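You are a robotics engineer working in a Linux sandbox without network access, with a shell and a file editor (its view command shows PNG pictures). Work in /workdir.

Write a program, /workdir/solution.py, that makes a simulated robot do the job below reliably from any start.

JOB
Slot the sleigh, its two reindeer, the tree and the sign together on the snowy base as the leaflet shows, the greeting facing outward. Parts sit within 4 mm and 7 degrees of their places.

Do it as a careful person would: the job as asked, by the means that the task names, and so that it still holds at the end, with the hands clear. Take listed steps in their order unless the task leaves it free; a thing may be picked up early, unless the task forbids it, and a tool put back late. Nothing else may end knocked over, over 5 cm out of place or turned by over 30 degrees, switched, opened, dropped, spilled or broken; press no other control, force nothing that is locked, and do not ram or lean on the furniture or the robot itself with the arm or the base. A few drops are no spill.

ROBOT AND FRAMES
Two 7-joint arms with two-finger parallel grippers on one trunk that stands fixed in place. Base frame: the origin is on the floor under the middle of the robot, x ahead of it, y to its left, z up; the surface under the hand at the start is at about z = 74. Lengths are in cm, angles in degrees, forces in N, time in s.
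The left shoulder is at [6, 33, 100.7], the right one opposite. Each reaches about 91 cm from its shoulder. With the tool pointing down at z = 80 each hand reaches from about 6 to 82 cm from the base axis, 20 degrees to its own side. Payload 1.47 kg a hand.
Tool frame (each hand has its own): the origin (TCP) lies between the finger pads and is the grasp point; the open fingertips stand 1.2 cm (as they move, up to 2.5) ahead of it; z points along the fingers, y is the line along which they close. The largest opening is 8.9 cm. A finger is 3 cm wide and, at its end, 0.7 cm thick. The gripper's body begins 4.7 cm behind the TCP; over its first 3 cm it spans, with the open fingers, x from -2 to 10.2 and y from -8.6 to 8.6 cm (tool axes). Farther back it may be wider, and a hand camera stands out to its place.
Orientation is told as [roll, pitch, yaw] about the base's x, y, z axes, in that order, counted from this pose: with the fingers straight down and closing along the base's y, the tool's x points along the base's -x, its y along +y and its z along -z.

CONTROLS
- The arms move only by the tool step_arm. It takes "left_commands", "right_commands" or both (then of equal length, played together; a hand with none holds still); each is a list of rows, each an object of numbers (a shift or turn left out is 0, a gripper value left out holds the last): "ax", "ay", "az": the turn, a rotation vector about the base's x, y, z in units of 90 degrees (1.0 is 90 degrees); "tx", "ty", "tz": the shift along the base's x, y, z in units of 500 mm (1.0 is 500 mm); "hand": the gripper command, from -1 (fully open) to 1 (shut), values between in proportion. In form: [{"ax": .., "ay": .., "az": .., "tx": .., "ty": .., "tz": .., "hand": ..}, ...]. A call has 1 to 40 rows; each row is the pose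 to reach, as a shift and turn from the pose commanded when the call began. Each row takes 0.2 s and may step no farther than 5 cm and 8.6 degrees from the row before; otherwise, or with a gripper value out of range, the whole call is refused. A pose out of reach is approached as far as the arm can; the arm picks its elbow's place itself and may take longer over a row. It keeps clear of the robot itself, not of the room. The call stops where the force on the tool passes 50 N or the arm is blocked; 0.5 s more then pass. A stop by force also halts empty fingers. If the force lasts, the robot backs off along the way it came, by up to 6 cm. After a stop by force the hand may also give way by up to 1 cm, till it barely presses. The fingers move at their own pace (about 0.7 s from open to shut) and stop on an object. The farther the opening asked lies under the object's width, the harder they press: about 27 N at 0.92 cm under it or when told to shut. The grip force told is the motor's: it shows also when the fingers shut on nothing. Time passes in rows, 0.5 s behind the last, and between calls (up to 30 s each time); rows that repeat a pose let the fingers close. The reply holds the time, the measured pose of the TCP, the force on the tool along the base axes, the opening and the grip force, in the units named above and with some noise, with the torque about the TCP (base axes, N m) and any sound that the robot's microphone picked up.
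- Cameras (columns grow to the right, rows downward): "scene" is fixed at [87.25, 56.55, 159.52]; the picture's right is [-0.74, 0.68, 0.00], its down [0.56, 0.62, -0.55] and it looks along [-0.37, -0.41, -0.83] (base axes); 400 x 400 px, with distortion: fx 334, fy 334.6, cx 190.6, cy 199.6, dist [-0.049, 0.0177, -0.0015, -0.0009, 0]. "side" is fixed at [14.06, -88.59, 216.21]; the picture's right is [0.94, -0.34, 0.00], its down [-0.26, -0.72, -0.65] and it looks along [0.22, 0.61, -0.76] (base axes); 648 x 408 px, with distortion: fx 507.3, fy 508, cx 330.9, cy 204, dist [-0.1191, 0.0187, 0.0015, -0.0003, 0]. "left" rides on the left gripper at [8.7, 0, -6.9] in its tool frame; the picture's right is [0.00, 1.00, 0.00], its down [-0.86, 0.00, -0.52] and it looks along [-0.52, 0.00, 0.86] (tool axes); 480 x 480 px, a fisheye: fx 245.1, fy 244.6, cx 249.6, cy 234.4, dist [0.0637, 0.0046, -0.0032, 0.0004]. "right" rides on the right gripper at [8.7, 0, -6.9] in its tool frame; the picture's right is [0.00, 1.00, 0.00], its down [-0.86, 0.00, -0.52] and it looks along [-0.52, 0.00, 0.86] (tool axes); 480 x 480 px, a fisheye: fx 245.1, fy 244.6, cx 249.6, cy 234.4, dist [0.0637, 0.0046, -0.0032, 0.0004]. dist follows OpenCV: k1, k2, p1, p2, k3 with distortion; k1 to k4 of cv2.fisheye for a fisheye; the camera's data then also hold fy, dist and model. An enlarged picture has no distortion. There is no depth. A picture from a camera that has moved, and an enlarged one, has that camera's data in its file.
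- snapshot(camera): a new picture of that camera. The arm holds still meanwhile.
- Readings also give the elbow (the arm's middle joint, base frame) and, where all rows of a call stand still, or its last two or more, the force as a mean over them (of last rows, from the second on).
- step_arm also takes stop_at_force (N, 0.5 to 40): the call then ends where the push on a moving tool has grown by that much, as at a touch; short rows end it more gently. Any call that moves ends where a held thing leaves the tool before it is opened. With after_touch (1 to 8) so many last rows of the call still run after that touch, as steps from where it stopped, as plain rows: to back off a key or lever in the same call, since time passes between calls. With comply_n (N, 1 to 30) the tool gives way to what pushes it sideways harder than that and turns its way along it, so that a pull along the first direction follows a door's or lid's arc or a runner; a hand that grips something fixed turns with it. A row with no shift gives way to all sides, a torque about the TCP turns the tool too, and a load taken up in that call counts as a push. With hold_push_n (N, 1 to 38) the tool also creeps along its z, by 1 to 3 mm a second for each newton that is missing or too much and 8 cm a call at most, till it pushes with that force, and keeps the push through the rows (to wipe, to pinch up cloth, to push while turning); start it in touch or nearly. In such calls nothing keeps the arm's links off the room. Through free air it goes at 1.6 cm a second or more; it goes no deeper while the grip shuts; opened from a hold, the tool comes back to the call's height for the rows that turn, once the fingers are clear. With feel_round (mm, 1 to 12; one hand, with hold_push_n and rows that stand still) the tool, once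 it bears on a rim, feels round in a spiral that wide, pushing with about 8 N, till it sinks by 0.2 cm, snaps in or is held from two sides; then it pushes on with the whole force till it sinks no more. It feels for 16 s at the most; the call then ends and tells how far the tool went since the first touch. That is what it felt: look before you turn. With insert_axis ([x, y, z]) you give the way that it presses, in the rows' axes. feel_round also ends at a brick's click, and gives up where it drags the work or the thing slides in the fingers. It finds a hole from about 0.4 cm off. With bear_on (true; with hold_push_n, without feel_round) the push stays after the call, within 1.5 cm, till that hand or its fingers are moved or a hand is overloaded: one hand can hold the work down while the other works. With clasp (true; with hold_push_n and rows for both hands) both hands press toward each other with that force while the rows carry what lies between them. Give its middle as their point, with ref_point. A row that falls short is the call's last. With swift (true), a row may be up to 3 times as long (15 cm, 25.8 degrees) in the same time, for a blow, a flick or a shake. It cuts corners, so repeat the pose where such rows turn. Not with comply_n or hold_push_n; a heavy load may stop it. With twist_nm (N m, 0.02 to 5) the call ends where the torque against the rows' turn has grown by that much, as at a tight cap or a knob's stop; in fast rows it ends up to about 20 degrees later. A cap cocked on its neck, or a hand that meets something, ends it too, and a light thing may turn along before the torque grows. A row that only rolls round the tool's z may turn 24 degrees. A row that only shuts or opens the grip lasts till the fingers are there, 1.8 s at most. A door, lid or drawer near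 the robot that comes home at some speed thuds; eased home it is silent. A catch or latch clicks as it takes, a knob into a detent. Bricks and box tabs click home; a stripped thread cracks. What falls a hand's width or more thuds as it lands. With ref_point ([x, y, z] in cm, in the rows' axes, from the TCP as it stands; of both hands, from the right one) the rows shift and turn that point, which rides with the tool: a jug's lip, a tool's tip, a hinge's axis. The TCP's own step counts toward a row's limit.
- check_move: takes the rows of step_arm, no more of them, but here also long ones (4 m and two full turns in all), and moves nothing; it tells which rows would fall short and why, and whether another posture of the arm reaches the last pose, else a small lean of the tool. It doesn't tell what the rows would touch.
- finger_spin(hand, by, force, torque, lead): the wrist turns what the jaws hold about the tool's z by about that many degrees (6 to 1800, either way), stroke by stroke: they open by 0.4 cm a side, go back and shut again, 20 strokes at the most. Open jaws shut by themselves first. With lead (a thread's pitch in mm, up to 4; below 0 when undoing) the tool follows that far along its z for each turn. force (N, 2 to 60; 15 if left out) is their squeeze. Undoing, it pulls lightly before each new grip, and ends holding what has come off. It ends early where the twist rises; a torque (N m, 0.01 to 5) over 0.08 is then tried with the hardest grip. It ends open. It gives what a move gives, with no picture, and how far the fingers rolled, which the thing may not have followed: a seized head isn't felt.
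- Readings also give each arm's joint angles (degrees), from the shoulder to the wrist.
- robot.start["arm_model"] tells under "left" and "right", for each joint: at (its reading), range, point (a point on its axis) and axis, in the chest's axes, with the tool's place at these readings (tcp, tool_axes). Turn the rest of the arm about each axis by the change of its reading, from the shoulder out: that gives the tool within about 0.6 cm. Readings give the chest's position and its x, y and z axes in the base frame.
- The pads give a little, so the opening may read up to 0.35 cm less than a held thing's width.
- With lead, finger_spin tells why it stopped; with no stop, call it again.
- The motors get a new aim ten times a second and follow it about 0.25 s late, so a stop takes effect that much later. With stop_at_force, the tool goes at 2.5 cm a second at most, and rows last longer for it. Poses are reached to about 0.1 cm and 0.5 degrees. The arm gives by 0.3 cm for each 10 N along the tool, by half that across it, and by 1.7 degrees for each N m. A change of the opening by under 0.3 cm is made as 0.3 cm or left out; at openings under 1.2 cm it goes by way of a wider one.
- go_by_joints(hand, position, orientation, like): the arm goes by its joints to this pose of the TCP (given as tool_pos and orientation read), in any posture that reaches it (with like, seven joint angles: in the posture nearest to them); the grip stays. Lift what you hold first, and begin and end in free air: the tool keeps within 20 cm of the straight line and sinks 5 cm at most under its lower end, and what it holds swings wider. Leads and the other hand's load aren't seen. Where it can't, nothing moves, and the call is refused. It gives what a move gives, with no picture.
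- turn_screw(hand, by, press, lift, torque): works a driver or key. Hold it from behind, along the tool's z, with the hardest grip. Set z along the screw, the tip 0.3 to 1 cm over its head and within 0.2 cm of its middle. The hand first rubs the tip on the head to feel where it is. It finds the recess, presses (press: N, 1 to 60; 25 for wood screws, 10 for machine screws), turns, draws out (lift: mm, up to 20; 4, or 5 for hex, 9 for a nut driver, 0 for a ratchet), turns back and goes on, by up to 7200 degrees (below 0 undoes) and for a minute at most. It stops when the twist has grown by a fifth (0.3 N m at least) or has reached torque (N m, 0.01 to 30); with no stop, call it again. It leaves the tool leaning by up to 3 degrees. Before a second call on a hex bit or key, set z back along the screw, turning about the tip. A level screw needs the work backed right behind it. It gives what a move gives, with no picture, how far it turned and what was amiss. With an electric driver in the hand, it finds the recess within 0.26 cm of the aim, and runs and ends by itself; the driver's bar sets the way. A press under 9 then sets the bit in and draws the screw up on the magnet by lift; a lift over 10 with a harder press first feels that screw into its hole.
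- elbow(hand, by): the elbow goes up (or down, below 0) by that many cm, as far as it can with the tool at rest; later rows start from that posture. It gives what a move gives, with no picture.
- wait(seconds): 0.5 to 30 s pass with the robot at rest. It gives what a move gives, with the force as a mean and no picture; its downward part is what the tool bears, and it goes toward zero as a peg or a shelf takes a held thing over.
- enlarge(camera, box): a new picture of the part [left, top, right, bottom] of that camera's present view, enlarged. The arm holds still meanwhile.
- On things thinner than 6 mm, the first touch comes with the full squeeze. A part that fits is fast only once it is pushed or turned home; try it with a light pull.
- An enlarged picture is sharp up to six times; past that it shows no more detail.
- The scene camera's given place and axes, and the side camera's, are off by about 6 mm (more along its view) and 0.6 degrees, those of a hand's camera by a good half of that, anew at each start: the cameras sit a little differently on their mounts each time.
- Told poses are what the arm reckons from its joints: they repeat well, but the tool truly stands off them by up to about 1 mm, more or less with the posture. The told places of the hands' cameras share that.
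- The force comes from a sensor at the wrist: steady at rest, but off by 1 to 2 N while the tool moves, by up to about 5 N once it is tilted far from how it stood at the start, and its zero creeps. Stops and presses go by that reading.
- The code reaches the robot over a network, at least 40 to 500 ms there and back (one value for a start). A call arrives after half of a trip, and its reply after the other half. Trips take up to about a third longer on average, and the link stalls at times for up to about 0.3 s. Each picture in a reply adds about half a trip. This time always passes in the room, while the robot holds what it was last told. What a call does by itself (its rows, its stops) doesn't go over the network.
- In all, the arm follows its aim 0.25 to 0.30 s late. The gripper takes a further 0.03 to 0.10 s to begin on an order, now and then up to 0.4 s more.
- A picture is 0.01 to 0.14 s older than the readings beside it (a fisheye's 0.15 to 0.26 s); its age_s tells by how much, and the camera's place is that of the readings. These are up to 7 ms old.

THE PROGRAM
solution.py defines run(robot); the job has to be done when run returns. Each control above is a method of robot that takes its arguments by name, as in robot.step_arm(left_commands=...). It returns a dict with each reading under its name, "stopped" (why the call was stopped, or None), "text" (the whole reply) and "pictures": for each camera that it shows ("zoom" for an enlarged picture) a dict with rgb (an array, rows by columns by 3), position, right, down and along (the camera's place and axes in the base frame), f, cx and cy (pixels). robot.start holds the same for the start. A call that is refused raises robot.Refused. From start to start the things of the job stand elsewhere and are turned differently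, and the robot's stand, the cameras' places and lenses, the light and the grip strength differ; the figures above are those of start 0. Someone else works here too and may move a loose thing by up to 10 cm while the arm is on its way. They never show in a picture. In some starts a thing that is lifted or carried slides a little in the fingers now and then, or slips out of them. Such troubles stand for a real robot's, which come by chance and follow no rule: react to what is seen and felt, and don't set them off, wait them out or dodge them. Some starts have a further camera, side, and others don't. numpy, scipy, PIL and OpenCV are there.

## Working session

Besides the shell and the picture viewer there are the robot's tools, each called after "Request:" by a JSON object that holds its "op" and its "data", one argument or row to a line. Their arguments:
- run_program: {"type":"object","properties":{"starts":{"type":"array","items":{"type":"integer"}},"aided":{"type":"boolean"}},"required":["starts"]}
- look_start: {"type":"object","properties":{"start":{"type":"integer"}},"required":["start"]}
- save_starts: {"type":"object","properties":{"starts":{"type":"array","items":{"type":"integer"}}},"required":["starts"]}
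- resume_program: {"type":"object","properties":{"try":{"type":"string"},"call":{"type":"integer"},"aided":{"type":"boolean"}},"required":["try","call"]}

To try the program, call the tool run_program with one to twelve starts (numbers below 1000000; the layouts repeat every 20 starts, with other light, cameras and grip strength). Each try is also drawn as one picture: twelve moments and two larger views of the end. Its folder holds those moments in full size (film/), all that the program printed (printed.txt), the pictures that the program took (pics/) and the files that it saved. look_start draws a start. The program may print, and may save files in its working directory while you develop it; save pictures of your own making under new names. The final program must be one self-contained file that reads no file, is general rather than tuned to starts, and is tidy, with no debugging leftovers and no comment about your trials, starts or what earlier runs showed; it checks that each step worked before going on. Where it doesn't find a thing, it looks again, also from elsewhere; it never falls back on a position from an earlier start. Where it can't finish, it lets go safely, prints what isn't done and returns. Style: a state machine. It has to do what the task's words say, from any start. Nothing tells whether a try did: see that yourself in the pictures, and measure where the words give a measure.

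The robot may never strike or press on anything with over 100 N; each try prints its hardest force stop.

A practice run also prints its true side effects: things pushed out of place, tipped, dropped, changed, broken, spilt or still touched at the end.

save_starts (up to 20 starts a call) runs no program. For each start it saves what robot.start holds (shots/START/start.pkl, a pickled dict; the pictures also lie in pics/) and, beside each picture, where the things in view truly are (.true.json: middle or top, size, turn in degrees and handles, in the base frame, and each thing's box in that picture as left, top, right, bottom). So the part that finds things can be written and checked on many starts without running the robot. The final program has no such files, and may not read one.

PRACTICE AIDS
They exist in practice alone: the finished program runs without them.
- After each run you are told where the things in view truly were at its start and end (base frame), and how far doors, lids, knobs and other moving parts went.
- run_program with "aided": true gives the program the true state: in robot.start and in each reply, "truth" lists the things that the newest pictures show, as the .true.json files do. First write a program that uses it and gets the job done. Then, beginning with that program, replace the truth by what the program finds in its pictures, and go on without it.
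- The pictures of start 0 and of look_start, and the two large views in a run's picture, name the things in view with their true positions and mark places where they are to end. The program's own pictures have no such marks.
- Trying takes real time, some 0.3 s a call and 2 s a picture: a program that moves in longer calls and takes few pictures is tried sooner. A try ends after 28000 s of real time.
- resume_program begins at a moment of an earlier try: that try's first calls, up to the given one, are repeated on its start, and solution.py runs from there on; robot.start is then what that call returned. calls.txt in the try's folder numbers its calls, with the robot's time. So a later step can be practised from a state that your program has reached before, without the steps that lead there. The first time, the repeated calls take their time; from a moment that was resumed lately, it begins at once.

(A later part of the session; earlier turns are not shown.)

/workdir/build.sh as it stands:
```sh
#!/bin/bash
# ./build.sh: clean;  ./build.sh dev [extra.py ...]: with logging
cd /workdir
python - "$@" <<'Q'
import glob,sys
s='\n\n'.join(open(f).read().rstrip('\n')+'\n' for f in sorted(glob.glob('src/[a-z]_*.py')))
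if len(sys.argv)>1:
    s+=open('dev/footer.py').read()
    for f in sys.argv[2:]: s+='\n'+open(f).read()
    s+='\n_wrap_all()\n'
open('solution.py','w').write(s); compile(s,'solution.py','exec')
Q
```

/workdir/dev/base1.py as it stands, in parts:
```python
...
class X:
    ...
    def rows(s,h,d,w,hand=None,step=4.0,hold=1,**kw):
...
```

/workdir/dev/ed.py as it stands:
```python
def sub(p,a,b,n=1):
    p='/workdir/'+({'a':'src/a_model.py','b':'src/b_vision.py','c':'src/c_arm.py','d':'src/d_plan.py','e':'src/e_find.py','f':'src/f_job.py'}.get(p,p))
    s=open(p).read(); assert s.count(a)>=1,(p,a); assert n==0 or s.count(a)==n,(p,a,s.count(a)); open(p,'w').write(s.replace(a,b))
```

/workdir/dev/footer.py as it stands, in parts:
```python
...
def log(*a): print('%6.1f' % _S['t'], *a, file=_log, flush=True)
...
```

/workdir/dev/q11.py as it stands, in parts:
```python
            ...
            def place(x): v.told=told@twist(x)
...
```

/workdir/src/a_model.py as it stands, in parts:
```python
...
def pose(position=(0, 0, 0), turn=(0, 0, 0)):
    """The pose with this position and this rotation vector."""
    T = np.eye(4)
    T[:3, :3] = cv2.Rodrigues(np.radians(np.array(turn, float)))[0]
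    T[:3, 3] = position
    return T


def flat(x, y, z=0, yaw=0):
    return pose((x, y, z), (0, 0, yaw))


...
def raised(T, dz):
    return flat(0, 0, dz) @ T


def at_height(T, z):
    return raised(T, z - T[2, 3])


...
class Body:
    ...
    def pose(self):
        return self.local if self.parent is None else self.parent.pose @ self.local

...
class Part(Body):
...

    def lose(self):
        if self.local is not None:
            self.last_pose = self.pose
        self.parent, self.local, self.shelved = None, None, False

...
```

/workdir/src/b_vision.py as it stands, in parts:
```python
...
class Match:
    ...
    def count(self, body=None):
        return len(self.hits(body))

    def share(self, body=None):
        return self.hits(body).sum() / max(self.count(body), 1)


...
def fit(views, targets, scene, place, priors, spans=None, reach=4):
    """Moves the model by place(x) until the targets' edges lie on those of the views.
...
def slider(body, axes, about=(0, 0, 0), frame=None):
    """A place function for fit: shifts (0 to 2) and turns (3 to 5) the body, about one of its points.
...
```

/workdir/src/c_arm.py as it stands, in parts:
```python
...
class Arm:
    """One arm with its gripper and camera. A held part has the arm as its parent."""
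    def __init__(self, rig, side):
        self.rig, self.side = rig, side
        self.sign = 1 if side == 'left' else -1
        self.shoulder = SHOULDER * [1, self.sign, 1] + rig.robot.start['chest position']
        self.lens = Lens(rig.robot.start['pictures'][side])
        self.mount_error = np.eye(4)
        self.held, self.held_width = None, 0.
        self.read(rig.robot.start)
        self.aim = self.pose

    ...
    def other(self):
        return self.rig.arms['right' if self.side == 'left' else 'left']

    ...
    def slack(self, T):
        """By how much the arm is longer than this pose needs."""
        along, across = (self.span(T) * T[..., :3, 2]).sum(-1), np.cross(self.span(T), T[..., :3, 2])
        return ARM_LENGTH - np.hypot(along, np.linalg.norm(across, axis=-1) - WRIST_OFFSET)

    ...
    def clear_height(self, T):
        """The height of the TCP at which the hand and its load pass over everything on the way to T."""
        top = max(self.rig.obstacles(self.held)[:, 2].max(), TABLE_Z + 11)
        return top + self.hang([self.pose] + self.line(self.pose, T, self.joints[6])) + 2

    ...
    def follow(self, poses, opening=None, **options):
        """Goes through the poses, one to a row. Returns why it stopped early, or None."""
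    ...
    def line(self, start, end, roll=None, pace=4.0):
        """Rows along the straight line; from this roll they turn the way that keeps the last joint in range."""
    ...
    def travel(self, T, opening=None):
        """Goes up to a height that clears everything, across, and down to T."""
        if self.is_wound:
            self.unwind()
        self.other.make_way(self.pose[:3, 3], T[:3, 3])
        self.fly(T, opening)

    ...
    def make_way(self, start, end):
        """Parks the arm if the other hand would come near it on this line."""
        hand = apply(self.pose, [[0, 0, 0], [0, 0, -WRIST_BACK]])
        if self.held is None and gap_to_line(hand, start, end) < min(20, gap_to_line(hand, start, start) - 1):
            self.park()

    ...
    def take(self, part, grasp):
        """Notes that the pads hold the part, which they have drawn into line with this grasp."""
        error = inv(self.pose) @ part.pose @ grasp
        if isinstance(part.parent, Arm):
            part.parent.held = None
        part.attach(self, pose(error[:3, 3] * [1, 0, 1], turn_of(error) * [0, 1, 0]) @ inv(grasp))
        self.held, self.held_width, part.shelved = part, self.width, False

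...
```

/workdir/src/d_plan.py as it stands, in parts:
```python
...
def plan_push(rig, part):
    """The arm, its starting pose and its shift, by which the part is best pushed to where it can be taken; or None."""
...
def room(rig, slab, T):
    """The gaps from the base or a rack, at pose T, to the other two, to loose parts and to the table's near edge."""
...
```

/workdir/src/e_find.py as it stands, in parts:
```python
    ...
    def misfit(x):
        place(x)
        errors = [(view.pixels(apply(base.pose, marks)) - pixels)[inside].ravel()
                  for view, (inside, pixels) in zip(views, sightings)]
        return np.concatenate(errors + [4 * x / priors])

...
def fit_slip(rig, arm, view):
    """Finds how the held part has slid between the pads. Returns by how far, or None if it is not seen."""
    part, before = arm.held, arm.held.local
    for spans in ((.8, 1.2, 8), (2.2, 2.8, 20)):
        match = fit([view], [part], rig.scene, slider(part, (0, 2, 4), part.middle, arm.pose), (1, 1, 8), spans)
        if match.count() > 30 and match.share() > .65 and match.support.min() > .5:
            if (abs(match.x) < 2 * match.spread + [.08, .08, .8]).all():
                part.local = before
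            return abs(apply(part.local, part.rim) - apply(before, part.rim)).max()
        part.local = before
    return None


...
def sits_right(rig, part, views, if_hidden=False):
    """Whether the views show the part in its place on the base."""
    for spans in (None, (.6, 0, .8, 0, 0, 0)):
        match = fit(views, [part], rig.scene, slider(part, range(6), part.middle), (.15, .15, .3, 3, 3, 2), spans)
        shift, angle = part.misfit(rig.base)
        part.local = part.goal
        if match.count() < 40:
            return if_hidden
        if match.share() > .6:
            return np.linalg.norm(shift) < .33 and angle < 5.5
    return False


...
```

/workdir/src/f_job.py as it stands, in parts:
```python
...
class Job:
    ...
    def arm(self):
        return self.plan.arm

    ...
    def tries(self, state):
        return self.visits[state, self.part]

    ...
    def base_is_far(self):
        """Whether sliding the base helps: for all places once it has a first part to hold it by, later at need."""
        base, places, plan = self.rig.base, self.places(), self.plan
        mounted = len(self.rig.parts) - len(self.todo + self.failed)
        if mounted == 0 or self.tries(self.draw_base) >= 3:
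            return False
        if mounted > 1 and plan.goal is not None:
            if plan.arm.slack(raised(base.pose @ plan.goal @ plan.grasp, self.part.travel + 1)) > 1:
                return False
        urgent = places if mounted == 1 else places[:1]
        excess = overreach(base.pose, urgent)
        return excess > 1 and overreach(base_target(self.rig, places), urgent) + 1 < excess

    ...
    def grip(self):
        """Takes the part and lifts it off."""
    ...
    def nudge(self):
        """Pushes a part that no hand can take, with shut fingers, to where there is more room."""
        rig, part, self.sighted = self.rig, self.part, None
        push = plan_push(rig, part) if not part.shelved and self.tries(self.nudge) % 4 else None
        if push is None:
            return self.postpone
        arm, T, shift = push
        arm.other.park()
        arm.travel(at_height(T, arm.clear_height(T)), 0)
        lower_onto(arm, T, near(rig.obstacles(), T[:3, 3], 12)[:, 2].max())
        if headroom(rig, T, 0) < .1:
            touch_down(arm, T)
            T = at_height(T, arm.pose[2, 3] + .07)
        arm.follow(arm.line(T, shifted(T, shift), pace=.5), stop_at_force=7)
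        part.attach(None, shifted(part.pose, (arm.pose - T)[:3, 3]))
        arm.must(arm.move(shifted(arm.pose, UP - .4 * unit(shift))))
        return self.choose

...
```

```bash
cd /workdir/dev; export PYTHONDONTWRITEBYTECODE=1; python - <<'Q'
from ed import sub
sub('e', '''        match = fit([view], [part], rig.scene, slider(part, (0, 2, 4), part.middle, arm.pose), (1, 1, 8), spans)
        if match.count() > 30 and match.share() > .65 and match.support.min() > .5:
            if (abs(match.x) < 2 * match.spread + [.08, .08, .8]).all():
                part.local = before
''', '''        place = slider(part, (0, 2, 4), part.middle, arm.pose)
        match = fit([view], [part], rig.scene, place, (1, 1, 8), spans)
        slight = (abs(match.x) < 2 * match.spread + [.12, .08, .8]).all()
        if match.count() > 30 and match.support.min() > .5 and (slight or match.share() > .65):
            if slight:
                place(match.x * [1, 0, 0] / (1 + (match.spread[0] / .025) ** 2))
''')
sub('e', '''        shift, angle = part.misfit(rig.base)
        part.local = part.goal
        if match.count() < 40:
            return if_hidden
        if match.share() > .6:
            return np.linalg.norm(shift) < .33 and angle < 5.5
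''', '''        home, part.local = part.is_home(rig.base), part.goal
        if match.count() < 40:
            return if_hidden
        if match.share() > .6:
            return home
''')
sub('a', '''    def lose(self):''', '''    def is_home(self, base):
        """Whether it stands well within the tolerances; antlers are held to less, as they show a leaning reindeer."""
        shift, angle = self.misfit(base)
        return np.linalg.norm(shift) < (.22 if self.name == 'antlers' else .32) and angle < 5.8

    def is_slotted(self, base):
        """Whether it stands in its slots, be it askew or not pushed home."""
        shift, angle = self.misfit(base)
        return abs(shift[:2]).max() < .8 and shift[2] < self.depth and angle < 15

    def lose(self):''')
sub('f', '''        shift, angle = part.misfit(rig.base)
        arm.take(part, self.plan.grasp)
        if self.plan.goal is not None and abs(shift[:2]).max() < .8 and shift[2] < part.depth and angle < 15:
''', '''        slotted = part.is_slotted(rig.base)
        arm.take(part, self.plan.grasp)
        if slotted and self.plan.goal is not None:
''')
sub('f', '''                shift, angle = part.misfit(rig.base)
                if np.linalg.norm(shift) < .3 and angle < 5:
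''', '''                if part.is_home(rig.base):
''')
sub('f', '''        push = plan_push(rig, part) if not part.shelved and self.tries(self.nudge) % 4 else None
''', '''        loose = not part.shelved and not part.is_slotted(rig.base)
        push = plan_push(rig, part) if loose and self.tries(self.nudge) % 4 else None
''')
Q
cd ..; sed -n '/leg9/,$p' /dev/null; grep -n "" runs/020_start34/log.txt | sed -n '/TROUBLE the leg/,+3p' | cut -c1-200; grep -n -E "SEEK|found|plan " runs/020_start34/log.txt | cut -c1-200; grep -n -B12 -A8 "the held thing left" runs/020_start35/log.txt | cut -c1-210 | head -60
```

```text
556: 609.0 TROUBLE the leg slipped out
557: 609.0 CHOOSE ('leg', 9) #264
558: 609.0 SEEK ('leg', 9) #264
559: 612.3    left 12  [ 33.98  50.04 101.  ] tilt 0 j [ -9 -31 -18 137 -10  73  68] r58 w 1.3 F [-0.9  0.7  0.2]  
558: 609.0 SEEK ('leg', 9) #264
575: 627.6    found [ 63.41 -46.42  78.07] slope 88 up [-0.03 -0.    1.  ] on right rack
577: 627.6    plan right w 0.30 direct at [-0.    0.    5.32] z [ 0. -0. -1.] y [ 0. -1.  0.] tilt 1
631: 690.5 SEEK ('leg', 10) #298
664: 735.9    found [ 68.02 -59.23  75.5 ] slope 89 up [-0.01  1.    0.02] on None
666: 735.9    plan right w 0.30 relay at [1.65 0.   1.66] z [-0.98 -0.    0.17] y [ 0. -1.  0.] tilt 11
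148- 165.9    right 25  [ 24.16 -12.06 104.75] tilt 34 j [  43  -66   19  159   -6   61 -134] r-105 w 8.87 F [ 1.   0.3 -1. ]  
149- 165.9    fit refit [29] left rack x [-0.05  0.04 -0.02 -0.05] sp [0.01 0.01 0.01 0.03] share 0.96 1089 sup [0.96 0.95 0.93 0.96]
150- 165.9    fit approach [29] bearer x [-0.02 -0.  ] sp [0.03 0.01] share 0.94 135 sup [0.97 0.95]
151- 165.9    TRUE bearer [ 0.1 -0.   0. ] [47.4, 34.8, 76.5] -87.0 90 [75.3, 77.6] model 75.3 77.6
152- 165.9 GRIP ('bearer', 2) #72
153- 168.9    left 9  [47.44 34.9  81.23] tilt 0 j [-84  38  83 136 -52  52 -53] r-89 w 1.28 F [ 0.1 -0.2  0. ]  
154- 171.6    left 10 {'stop_at_force': 5} [47.44 34.86 78.91] tilt 0 j [-80  39  77 136 -55  49 -51] r-89 w 1.28 F [-0.1 -0.2  0. ]  
155- 173.0    left 1  [47.44 34.86 78.91] tilt 0 j [-80  39  77 136 -55  49 -51] r-89 w 0.29 F [ 0.  -0.1 -0.1]  
156- 174.8    left 5  [47.41 34.95 80.35] tilt 0 j [-83  38  81 136 -53  51 -52] r-89 w 0.0 F [ 0.1 -0.1 -0.1]  
157- 174.8 TROUBLE the bearer slipped out
158- 174.8 CHOOSE ('bearer', 2) #76
159- 174.8 SEEK ('bearer', 2) #76
160: 175.4    right 27  [ 24.16 -12.07 104.74] tilt 34 j [  42  -66   19  159   -6   61 -133] r-104 w 8.87 F [ 1.   0.4 -0.8]  ['stopped in row 1 (left hand): the held thing left the tool; the comman']
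161: 175.4 TROUBLE stopped in row 1 (left hand): the held thing left the tool; the commanded pose is now the measured one
162- 175.4 RECOVER ('bearer', 2) #77
163- 176.5    left 1  [47.4  34.94 80.33] tilt 0 j [-83  38  81 136 -53  51 -52] r-89 w 1.48 F [ 0.2  0.  -0.1]  
164- 179.5    left 11  [40.41 34.59 89.86] tilt 0 j [-112   46  116  145  -45   67  -54] r-89 w 1.48 F [ 0.4 -0.3 -0.1]  
165- 181.4    left 6  [ 40.39  34.57 101.02] tilt 0 j [-113   48  129  132  -36   85  -56] r-89 w 1.48 F [ 0.2 -0.1 -0.2]  
166- 185.2    left go_by_joints  [ 34.01  49.97 101.09] tilt 0 j [-29 -30  -2 137  -1  72  60] r58 w 1.48 F [ 0.  -0.1 -0.1]  
167- 189.9    right go_by_joints  [ 33.96 -50.03 100.99] tilt 0 j [-30 -29  -2 137  -1  72  59] r58 w 8.87 F [0.3 0.2 0. ]  
168- 189.9 CHOOSE ('bearer', 2) #82
169- 189.9 SEEK ('bearer', 2) #82
--
563- 612.2 APPROACH ('leg', 10) #271
564- 616.7    right 13  [ 54.26 -42.05  89.96] tilt 0 j [ 12   9 -24 118   4  53  80] r82 w 1.28 F [ 0.2 -0.2 -0.3]  
565- 618.1    left 3  [ 37.81   4.09 106.87] tilt 37 j [  52  -35   -6  146  -25   35 -102] r-105 w 1.28 F [ 0.6 -0.3 -0.5]  
566- 618.1    fit refit [103] right rack x [ 0.02 -0.02 -0.01 -0.03] sp [0.01 0.01 0.01 0.03] share 0.99 819 sup [0.98 0.99 0.99 0.98]
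567- 618.1    fit approach [103] leg x [ 0.04 -0.02] sp [0.02 0.01] share 0.99 194 sup [0.99 0.99]
568- 618.1    TRUE leg [-32.3   2.1  -0.6] [62.8, -10.3, 77.6] -89.0 90 [74.8, 80.5] model 75.4 81.1
569- 618.1 GRIP ('leg', 10) #274
570- 620.7    right 7  [ 58.68 -42.32  84.61] tilt 0 j [ 10  22 -22 111  10  49  76] r83 w 1.28 F [ 0.4  0.1 -0.3]  
571- 624.3    right 14 {'stop_at_force': 5} [ 58.71 -42.37  80.64] tilt 0 j [  9  26 -20 112  13  44  75] r83 w 1.28 F [ 0.2  0.  -0.5]  
572- 625.4    right 1  [ 58.71 -42.37  80.65] tilt 0 j [  9  26 -20 112  13  44  75] r83 w 0.29 F [ 0.3  0.  -0.1]  
573- 627.2    right 5  [ 58.68 -42.38  82.18] tilt 0 j [  9  24 -21 112  12  46  75] r83 w 0.29 F [ 0.1 -0.3 -0.5]  
574- 627.2 CARRY ('leg', 10) #278
575: 628.7    right 20  [ 58.64 -42.38  90.23] tilt 0 j [ 11  17 -23 108   8  57  78] r83 w 0.0 F [ 0.4 -0.3 -0.2]  ['stopped in row 5 (right hand): the held thing left the tool; the comma']
576- 628.7 TROUBLE the leg slipped out
577- 628.7 CHOOSE ('leg', 10) #279
578- 628.7 SEEK ('leg', 10) #279
579- 634.9    left 27  [ 35.45  32.55 103.29] tilt 14 j [  4 -49  -6 149   2  67  -8] r-14 w 1.28 F [ 0.1 -0.2 -0.3]  
580- 639.3    left 18  [ 34.03  49.97 100.98] tilt 0 j [-30 -30  -1 137  -1  72  60] r59 w 1.28 F [ 0.1 -0.4  0.1]  
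581- 641.4    right 7  [ 58.26 -43.03  93.25] tilt 0 j [ 13  15 -27 106   8  61 104] r109 w 8.87 F [ 0.4 -0.4 -0.3]  
582- 645.5    right 15  [ 59.18 -42.93  93.19] tilt 0 j [  5  16 -17 104   5  61  31] r34 w 8.87 F [ 0.3  0.2 -0.4]  
583- 649.4    right 14  [ 59.36 -42.06  93.2 ] tilt 0 j [ -2  15  -9 104   2  61 -36] r-34 w 8.87 F [ 0.2 -0.3 -0.7]  
```

```bash
cd /workdir; export PYTHONDONTWRITEBYTECODE=1; for d in runs/01[2-9]_* runs/02*; do n=$(awk '/APPROACH/{f=1} f&&/fit search/{c++} END{print c+0}' $d/log.txt); [ $n -gt 0 ] && echo $d $n; done; cd dev; python - <<'Q'
from ed import sub
sub('f', '''        T = self.seated
        arm.travel(at_height(T, max(arm.clear_height(T), T[2, 3] + part.travel + 2)))
''', '''        T = self.seated
        if arm.slack(raised(T, part.travel)) < -2:
            return self.put_down
        arm.travel(at_height(T, max(arm.clear_height(T), T[2, 3] + part.travel + 2)))
''')
Q
cat > h_move.py <<'Q'
# practice harness: falsifies the believed place of a slab, as if it had been moved
_mtravel = Arm.travel; _M = dict(done=set())
_S['cap'] = 1500
def _mvtravel(self, T, opening=None):
    if 'rng' not in _M:
        st = self.rig.robot.start; _M['rng'] = r = np.random.default_rng(int(st['pictures']['left']['rgb'].astype(int).sum()) % 100000)
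        _M['set'] = {(k, s) for k in range(19) for s in ('approach', 'carry') if r.random() < .2} | {(None, 'inspect'), (1, 'draw_base')}; log('MOVESET', _M['set'])
    return _mtravel(self, T, opening)
Arm.travel = _mvtravel
def _falsify(name):
    f = getattr(Job, name)
    def g(self):
        key = (self.part and self.rig.parts.index(self.part), name)
        if key in _M.get('set', ()) and key not in _M['done'] and (name != 'approach' or self.part.shelved):
            _M['done'].add(key); r = _M['rng']; slab = self.part.rack if name == 'approach' else self.rig.base
            for _ in range(50):
                d = r.uniform(1, 10) * flat(0, 0, 0, r.uniform(0, 360))[:3, 0]; yaw = r.uniform(-15, 15) * r.integers(2)
                T = flat(*d[:2]) @ slab.local @ flat(0, 0, 0, yaw)
                if d[0] < 1 and room(self.rig, slab, T).min() > 0: slab.local = T; log('FALSIFIED', slab.name, d, yaw); break
        return f(self)
    setattr(Job, name, g)
for _n in ('approach', 'carry', 'inspect', 'draw_base'): _falsify(_n)
Q
cd ..; ./build.sh dev dev/h_move.py
```

```text
runs/017_start34 1828
runs/020_start34 4
awk: fatal: cannot open file `runs/013_start27/log.txt' for reading: No such file or directory
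bash: [: -gt: unary operator expected
```

Request:
{"op": "run_program", "data": {
  "starts": [38,39],
  "aided": true
}}

```text
start 38: the program ran to its end; ended at 1088 s after 521 calls; force stops 0; side effects: none; picture: runs/021_start38/film.png
truly, at the start (base frame, cm): snowy base middle [47.2, 11.9, 74.8], turned -127.0 degrees; sleigh wall middle [69.0, 45.4, 80.5], turned -91.0 degrees; seat bearer middle [51.5, 50.9, 76.5], turned -91.0 degrees; sleigh wall middle [73.4, 45.3, 80.5], turned -91.0 degrees; seat bearer middle [51.3, 40.9, 76.5], turned -91.0 degrees; sleigh backrest middle [60.3, 50.7, 78.1], turned -91.0 degrees; sleigh dashboard middle [60.1, 40.7, 77.3], turned -91.0 degrees; sleigh seat middle [51.7, -22.5, 76.3], turned -84.0 degrees; short tree half middle [64.7, 50.6, 79.6], turned -91.0 degrees; tall tree half middle [64.5, 40.6, 80.3], turned -91.0 degrees; tree star middle [55.6, 39.0, 77.2], turned -91.0 degrees; greeting sign middle [55.9, 49.8, 76.8], turned -91.0 degrees; reindeer body middle [67.0, -17.1, 77.9], turned -84.0 degrees; reindeer leg piece middle [57.9, -14.7, 78.2], turned -84.0 degrees; reindeer leg piece middle [58.7, -21.7, 78.2], turned -84.0 degrees; antler piece middle [62.8, -18.2, 77.6], turned -84.0 degrees
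truly, at the end (base frame, cm): snowy base middle [45.9, 11.7, 74.8], turned -131.0 degrees; sleigh wall middle [49.1, 11.6, 79.9], turned -131.0 degrees; seat bearer middle [48.8, 15.1, 78.9], turned 139.0 degrees; sleigh wall middle [45.3, 14.9, 79.9], turned -131.0 degrees; seat bearer middle [46.1, 12.1, 78.9], turned -42.0 degrees; sleigh backrest middle [50.7, 17.3, 82.1], turned -42.0 degrees; sleigh dashboard middle [44.3, 9.9, 80.6], turned -42.0 degrees; sleigh seat middle [47.5, 13.6, 79.8], turned -131.0 degrees; short tree half middle [56.9, 22.3, 79.0], turned -131.0 degrees; tall tree half middle [56.9, 22.2, 80.6], turned -41.0 degrees; tree star middle [56.9, 22.3, 85.3], turned -132.0 degrees; greeting sign middle [43.0, 17.2, 76.2], turned -131.0 degrees; reindeer body middle [34.8, 3.6, 81.1], turned -131.0 degrees; reindeer leg piece middle [36.6, 5.6, 77.6], turned -41.0 degrees; reindeer leg piece middle [34.4, 3.2, 77.6], turned -41.0 degrees; antler piece middle [33.2, 1.8, 84.2], turned -41.0 degrees
All parts are in place.

start 39: the program ran to its end; ended at 1088 s after 532 calls; force stops 0; side effects: none; picture: runs/021_start39/film.png
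truly, at the start (base frame, cm): snowy base middle [51.3, -3.8, 74.8], turned -1.0 degrees; sleigh wall middle [60.9, 24.2, 80.5], turned -115.0 degrees; seat bearer middle [47.2, 36.4, 76.5], turned -115.0 degrees; sleigh wall middle [64.9, 22.4, 80.5], turned -115.0 degrees; seat bearer middle [42.9, 27.3, 76.5], turned -115.0 degrees; sleigh backrest middle [55.2, 32.6, 78.1], turned -115.0 degrees; sleigh dashboard middle [50.9, 23.6, 77.3], turned -115.0 degrees; sleigh seat middle [44.6, -39.1, 76.3], turned -70.0 degrees; short tree half middle [59.1, 30.8, 79.6], turned -115.0 degrees; tall tree half middle [54.9, 21.7, 80.3], turned -115.0 degrees; tree star middle [46.2, 23.8, 77.2], turned -115.0 degrees; greeting sign middle [50.7, 33.6, 76.8], turned -115.0 degrees; reindeer body middle [58.2, -30.1, 77.9], turned -70.0 degrees; reindeer leg piece middle [48.8, -30.0, 78.2], turned -70.0 degrees; reindeer leg piece middle [51.3, -36.6, 78.2], turned -70.0 degrees; antler piece middle [54.3, -32.2, 77.6], turned -70.0 degrees
truly, at the end (base frame, cm): snowy base middle [50.1, -5.1, 74.8], turned 0.0 degrees; sleigh wall middle [48.0, -2.5, 79.9], turned 0.0 degrees; seat bearer middle [45.6, -5.0, 78.9], turned -90.0 degrees; sleigh wall middle [48.0, -7.5, 79.9], turned 0.0 degrees; seat bearer middle [49.6, -5.1, 78.9], turned -90.0 degrees; sleigh backrest middle [42.7, -5.0, 82.1], turned -90.0 degrees; sleigh dashboard middle [52.4, -5.1, 80.6], turned -90.0 degrees; sleigh seat middle [47.6, -5.0, 79.8], turned 0.0 degrees; short tree half middle [34.9, -3.5, 79.0], turned 180.0 degrees; tall tree half middle [34.9, -3.6, 80.6], turned 89.0 degrees; tree star middle [34.9, -3.5, 85.3], turned 179.0 degrees; greeting sign middle [47.9, -10.7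, 76.2], turned 0.0 degrees; reindeer body middle [63.3, -8.1, 81.1], turned 0.0 degrees; reindeer leg piece middle [60.7, -8.1, 77.6], turned -90.0 degrees; reindeer leg piece middle [63.9, -8.1, 77.6], turned -90.0 degrees; antler piece middle [65.7, -8.2, 84.3], turned -90.0 degrees
Trouble: the tall tree slipped out
All parts are in place.
```

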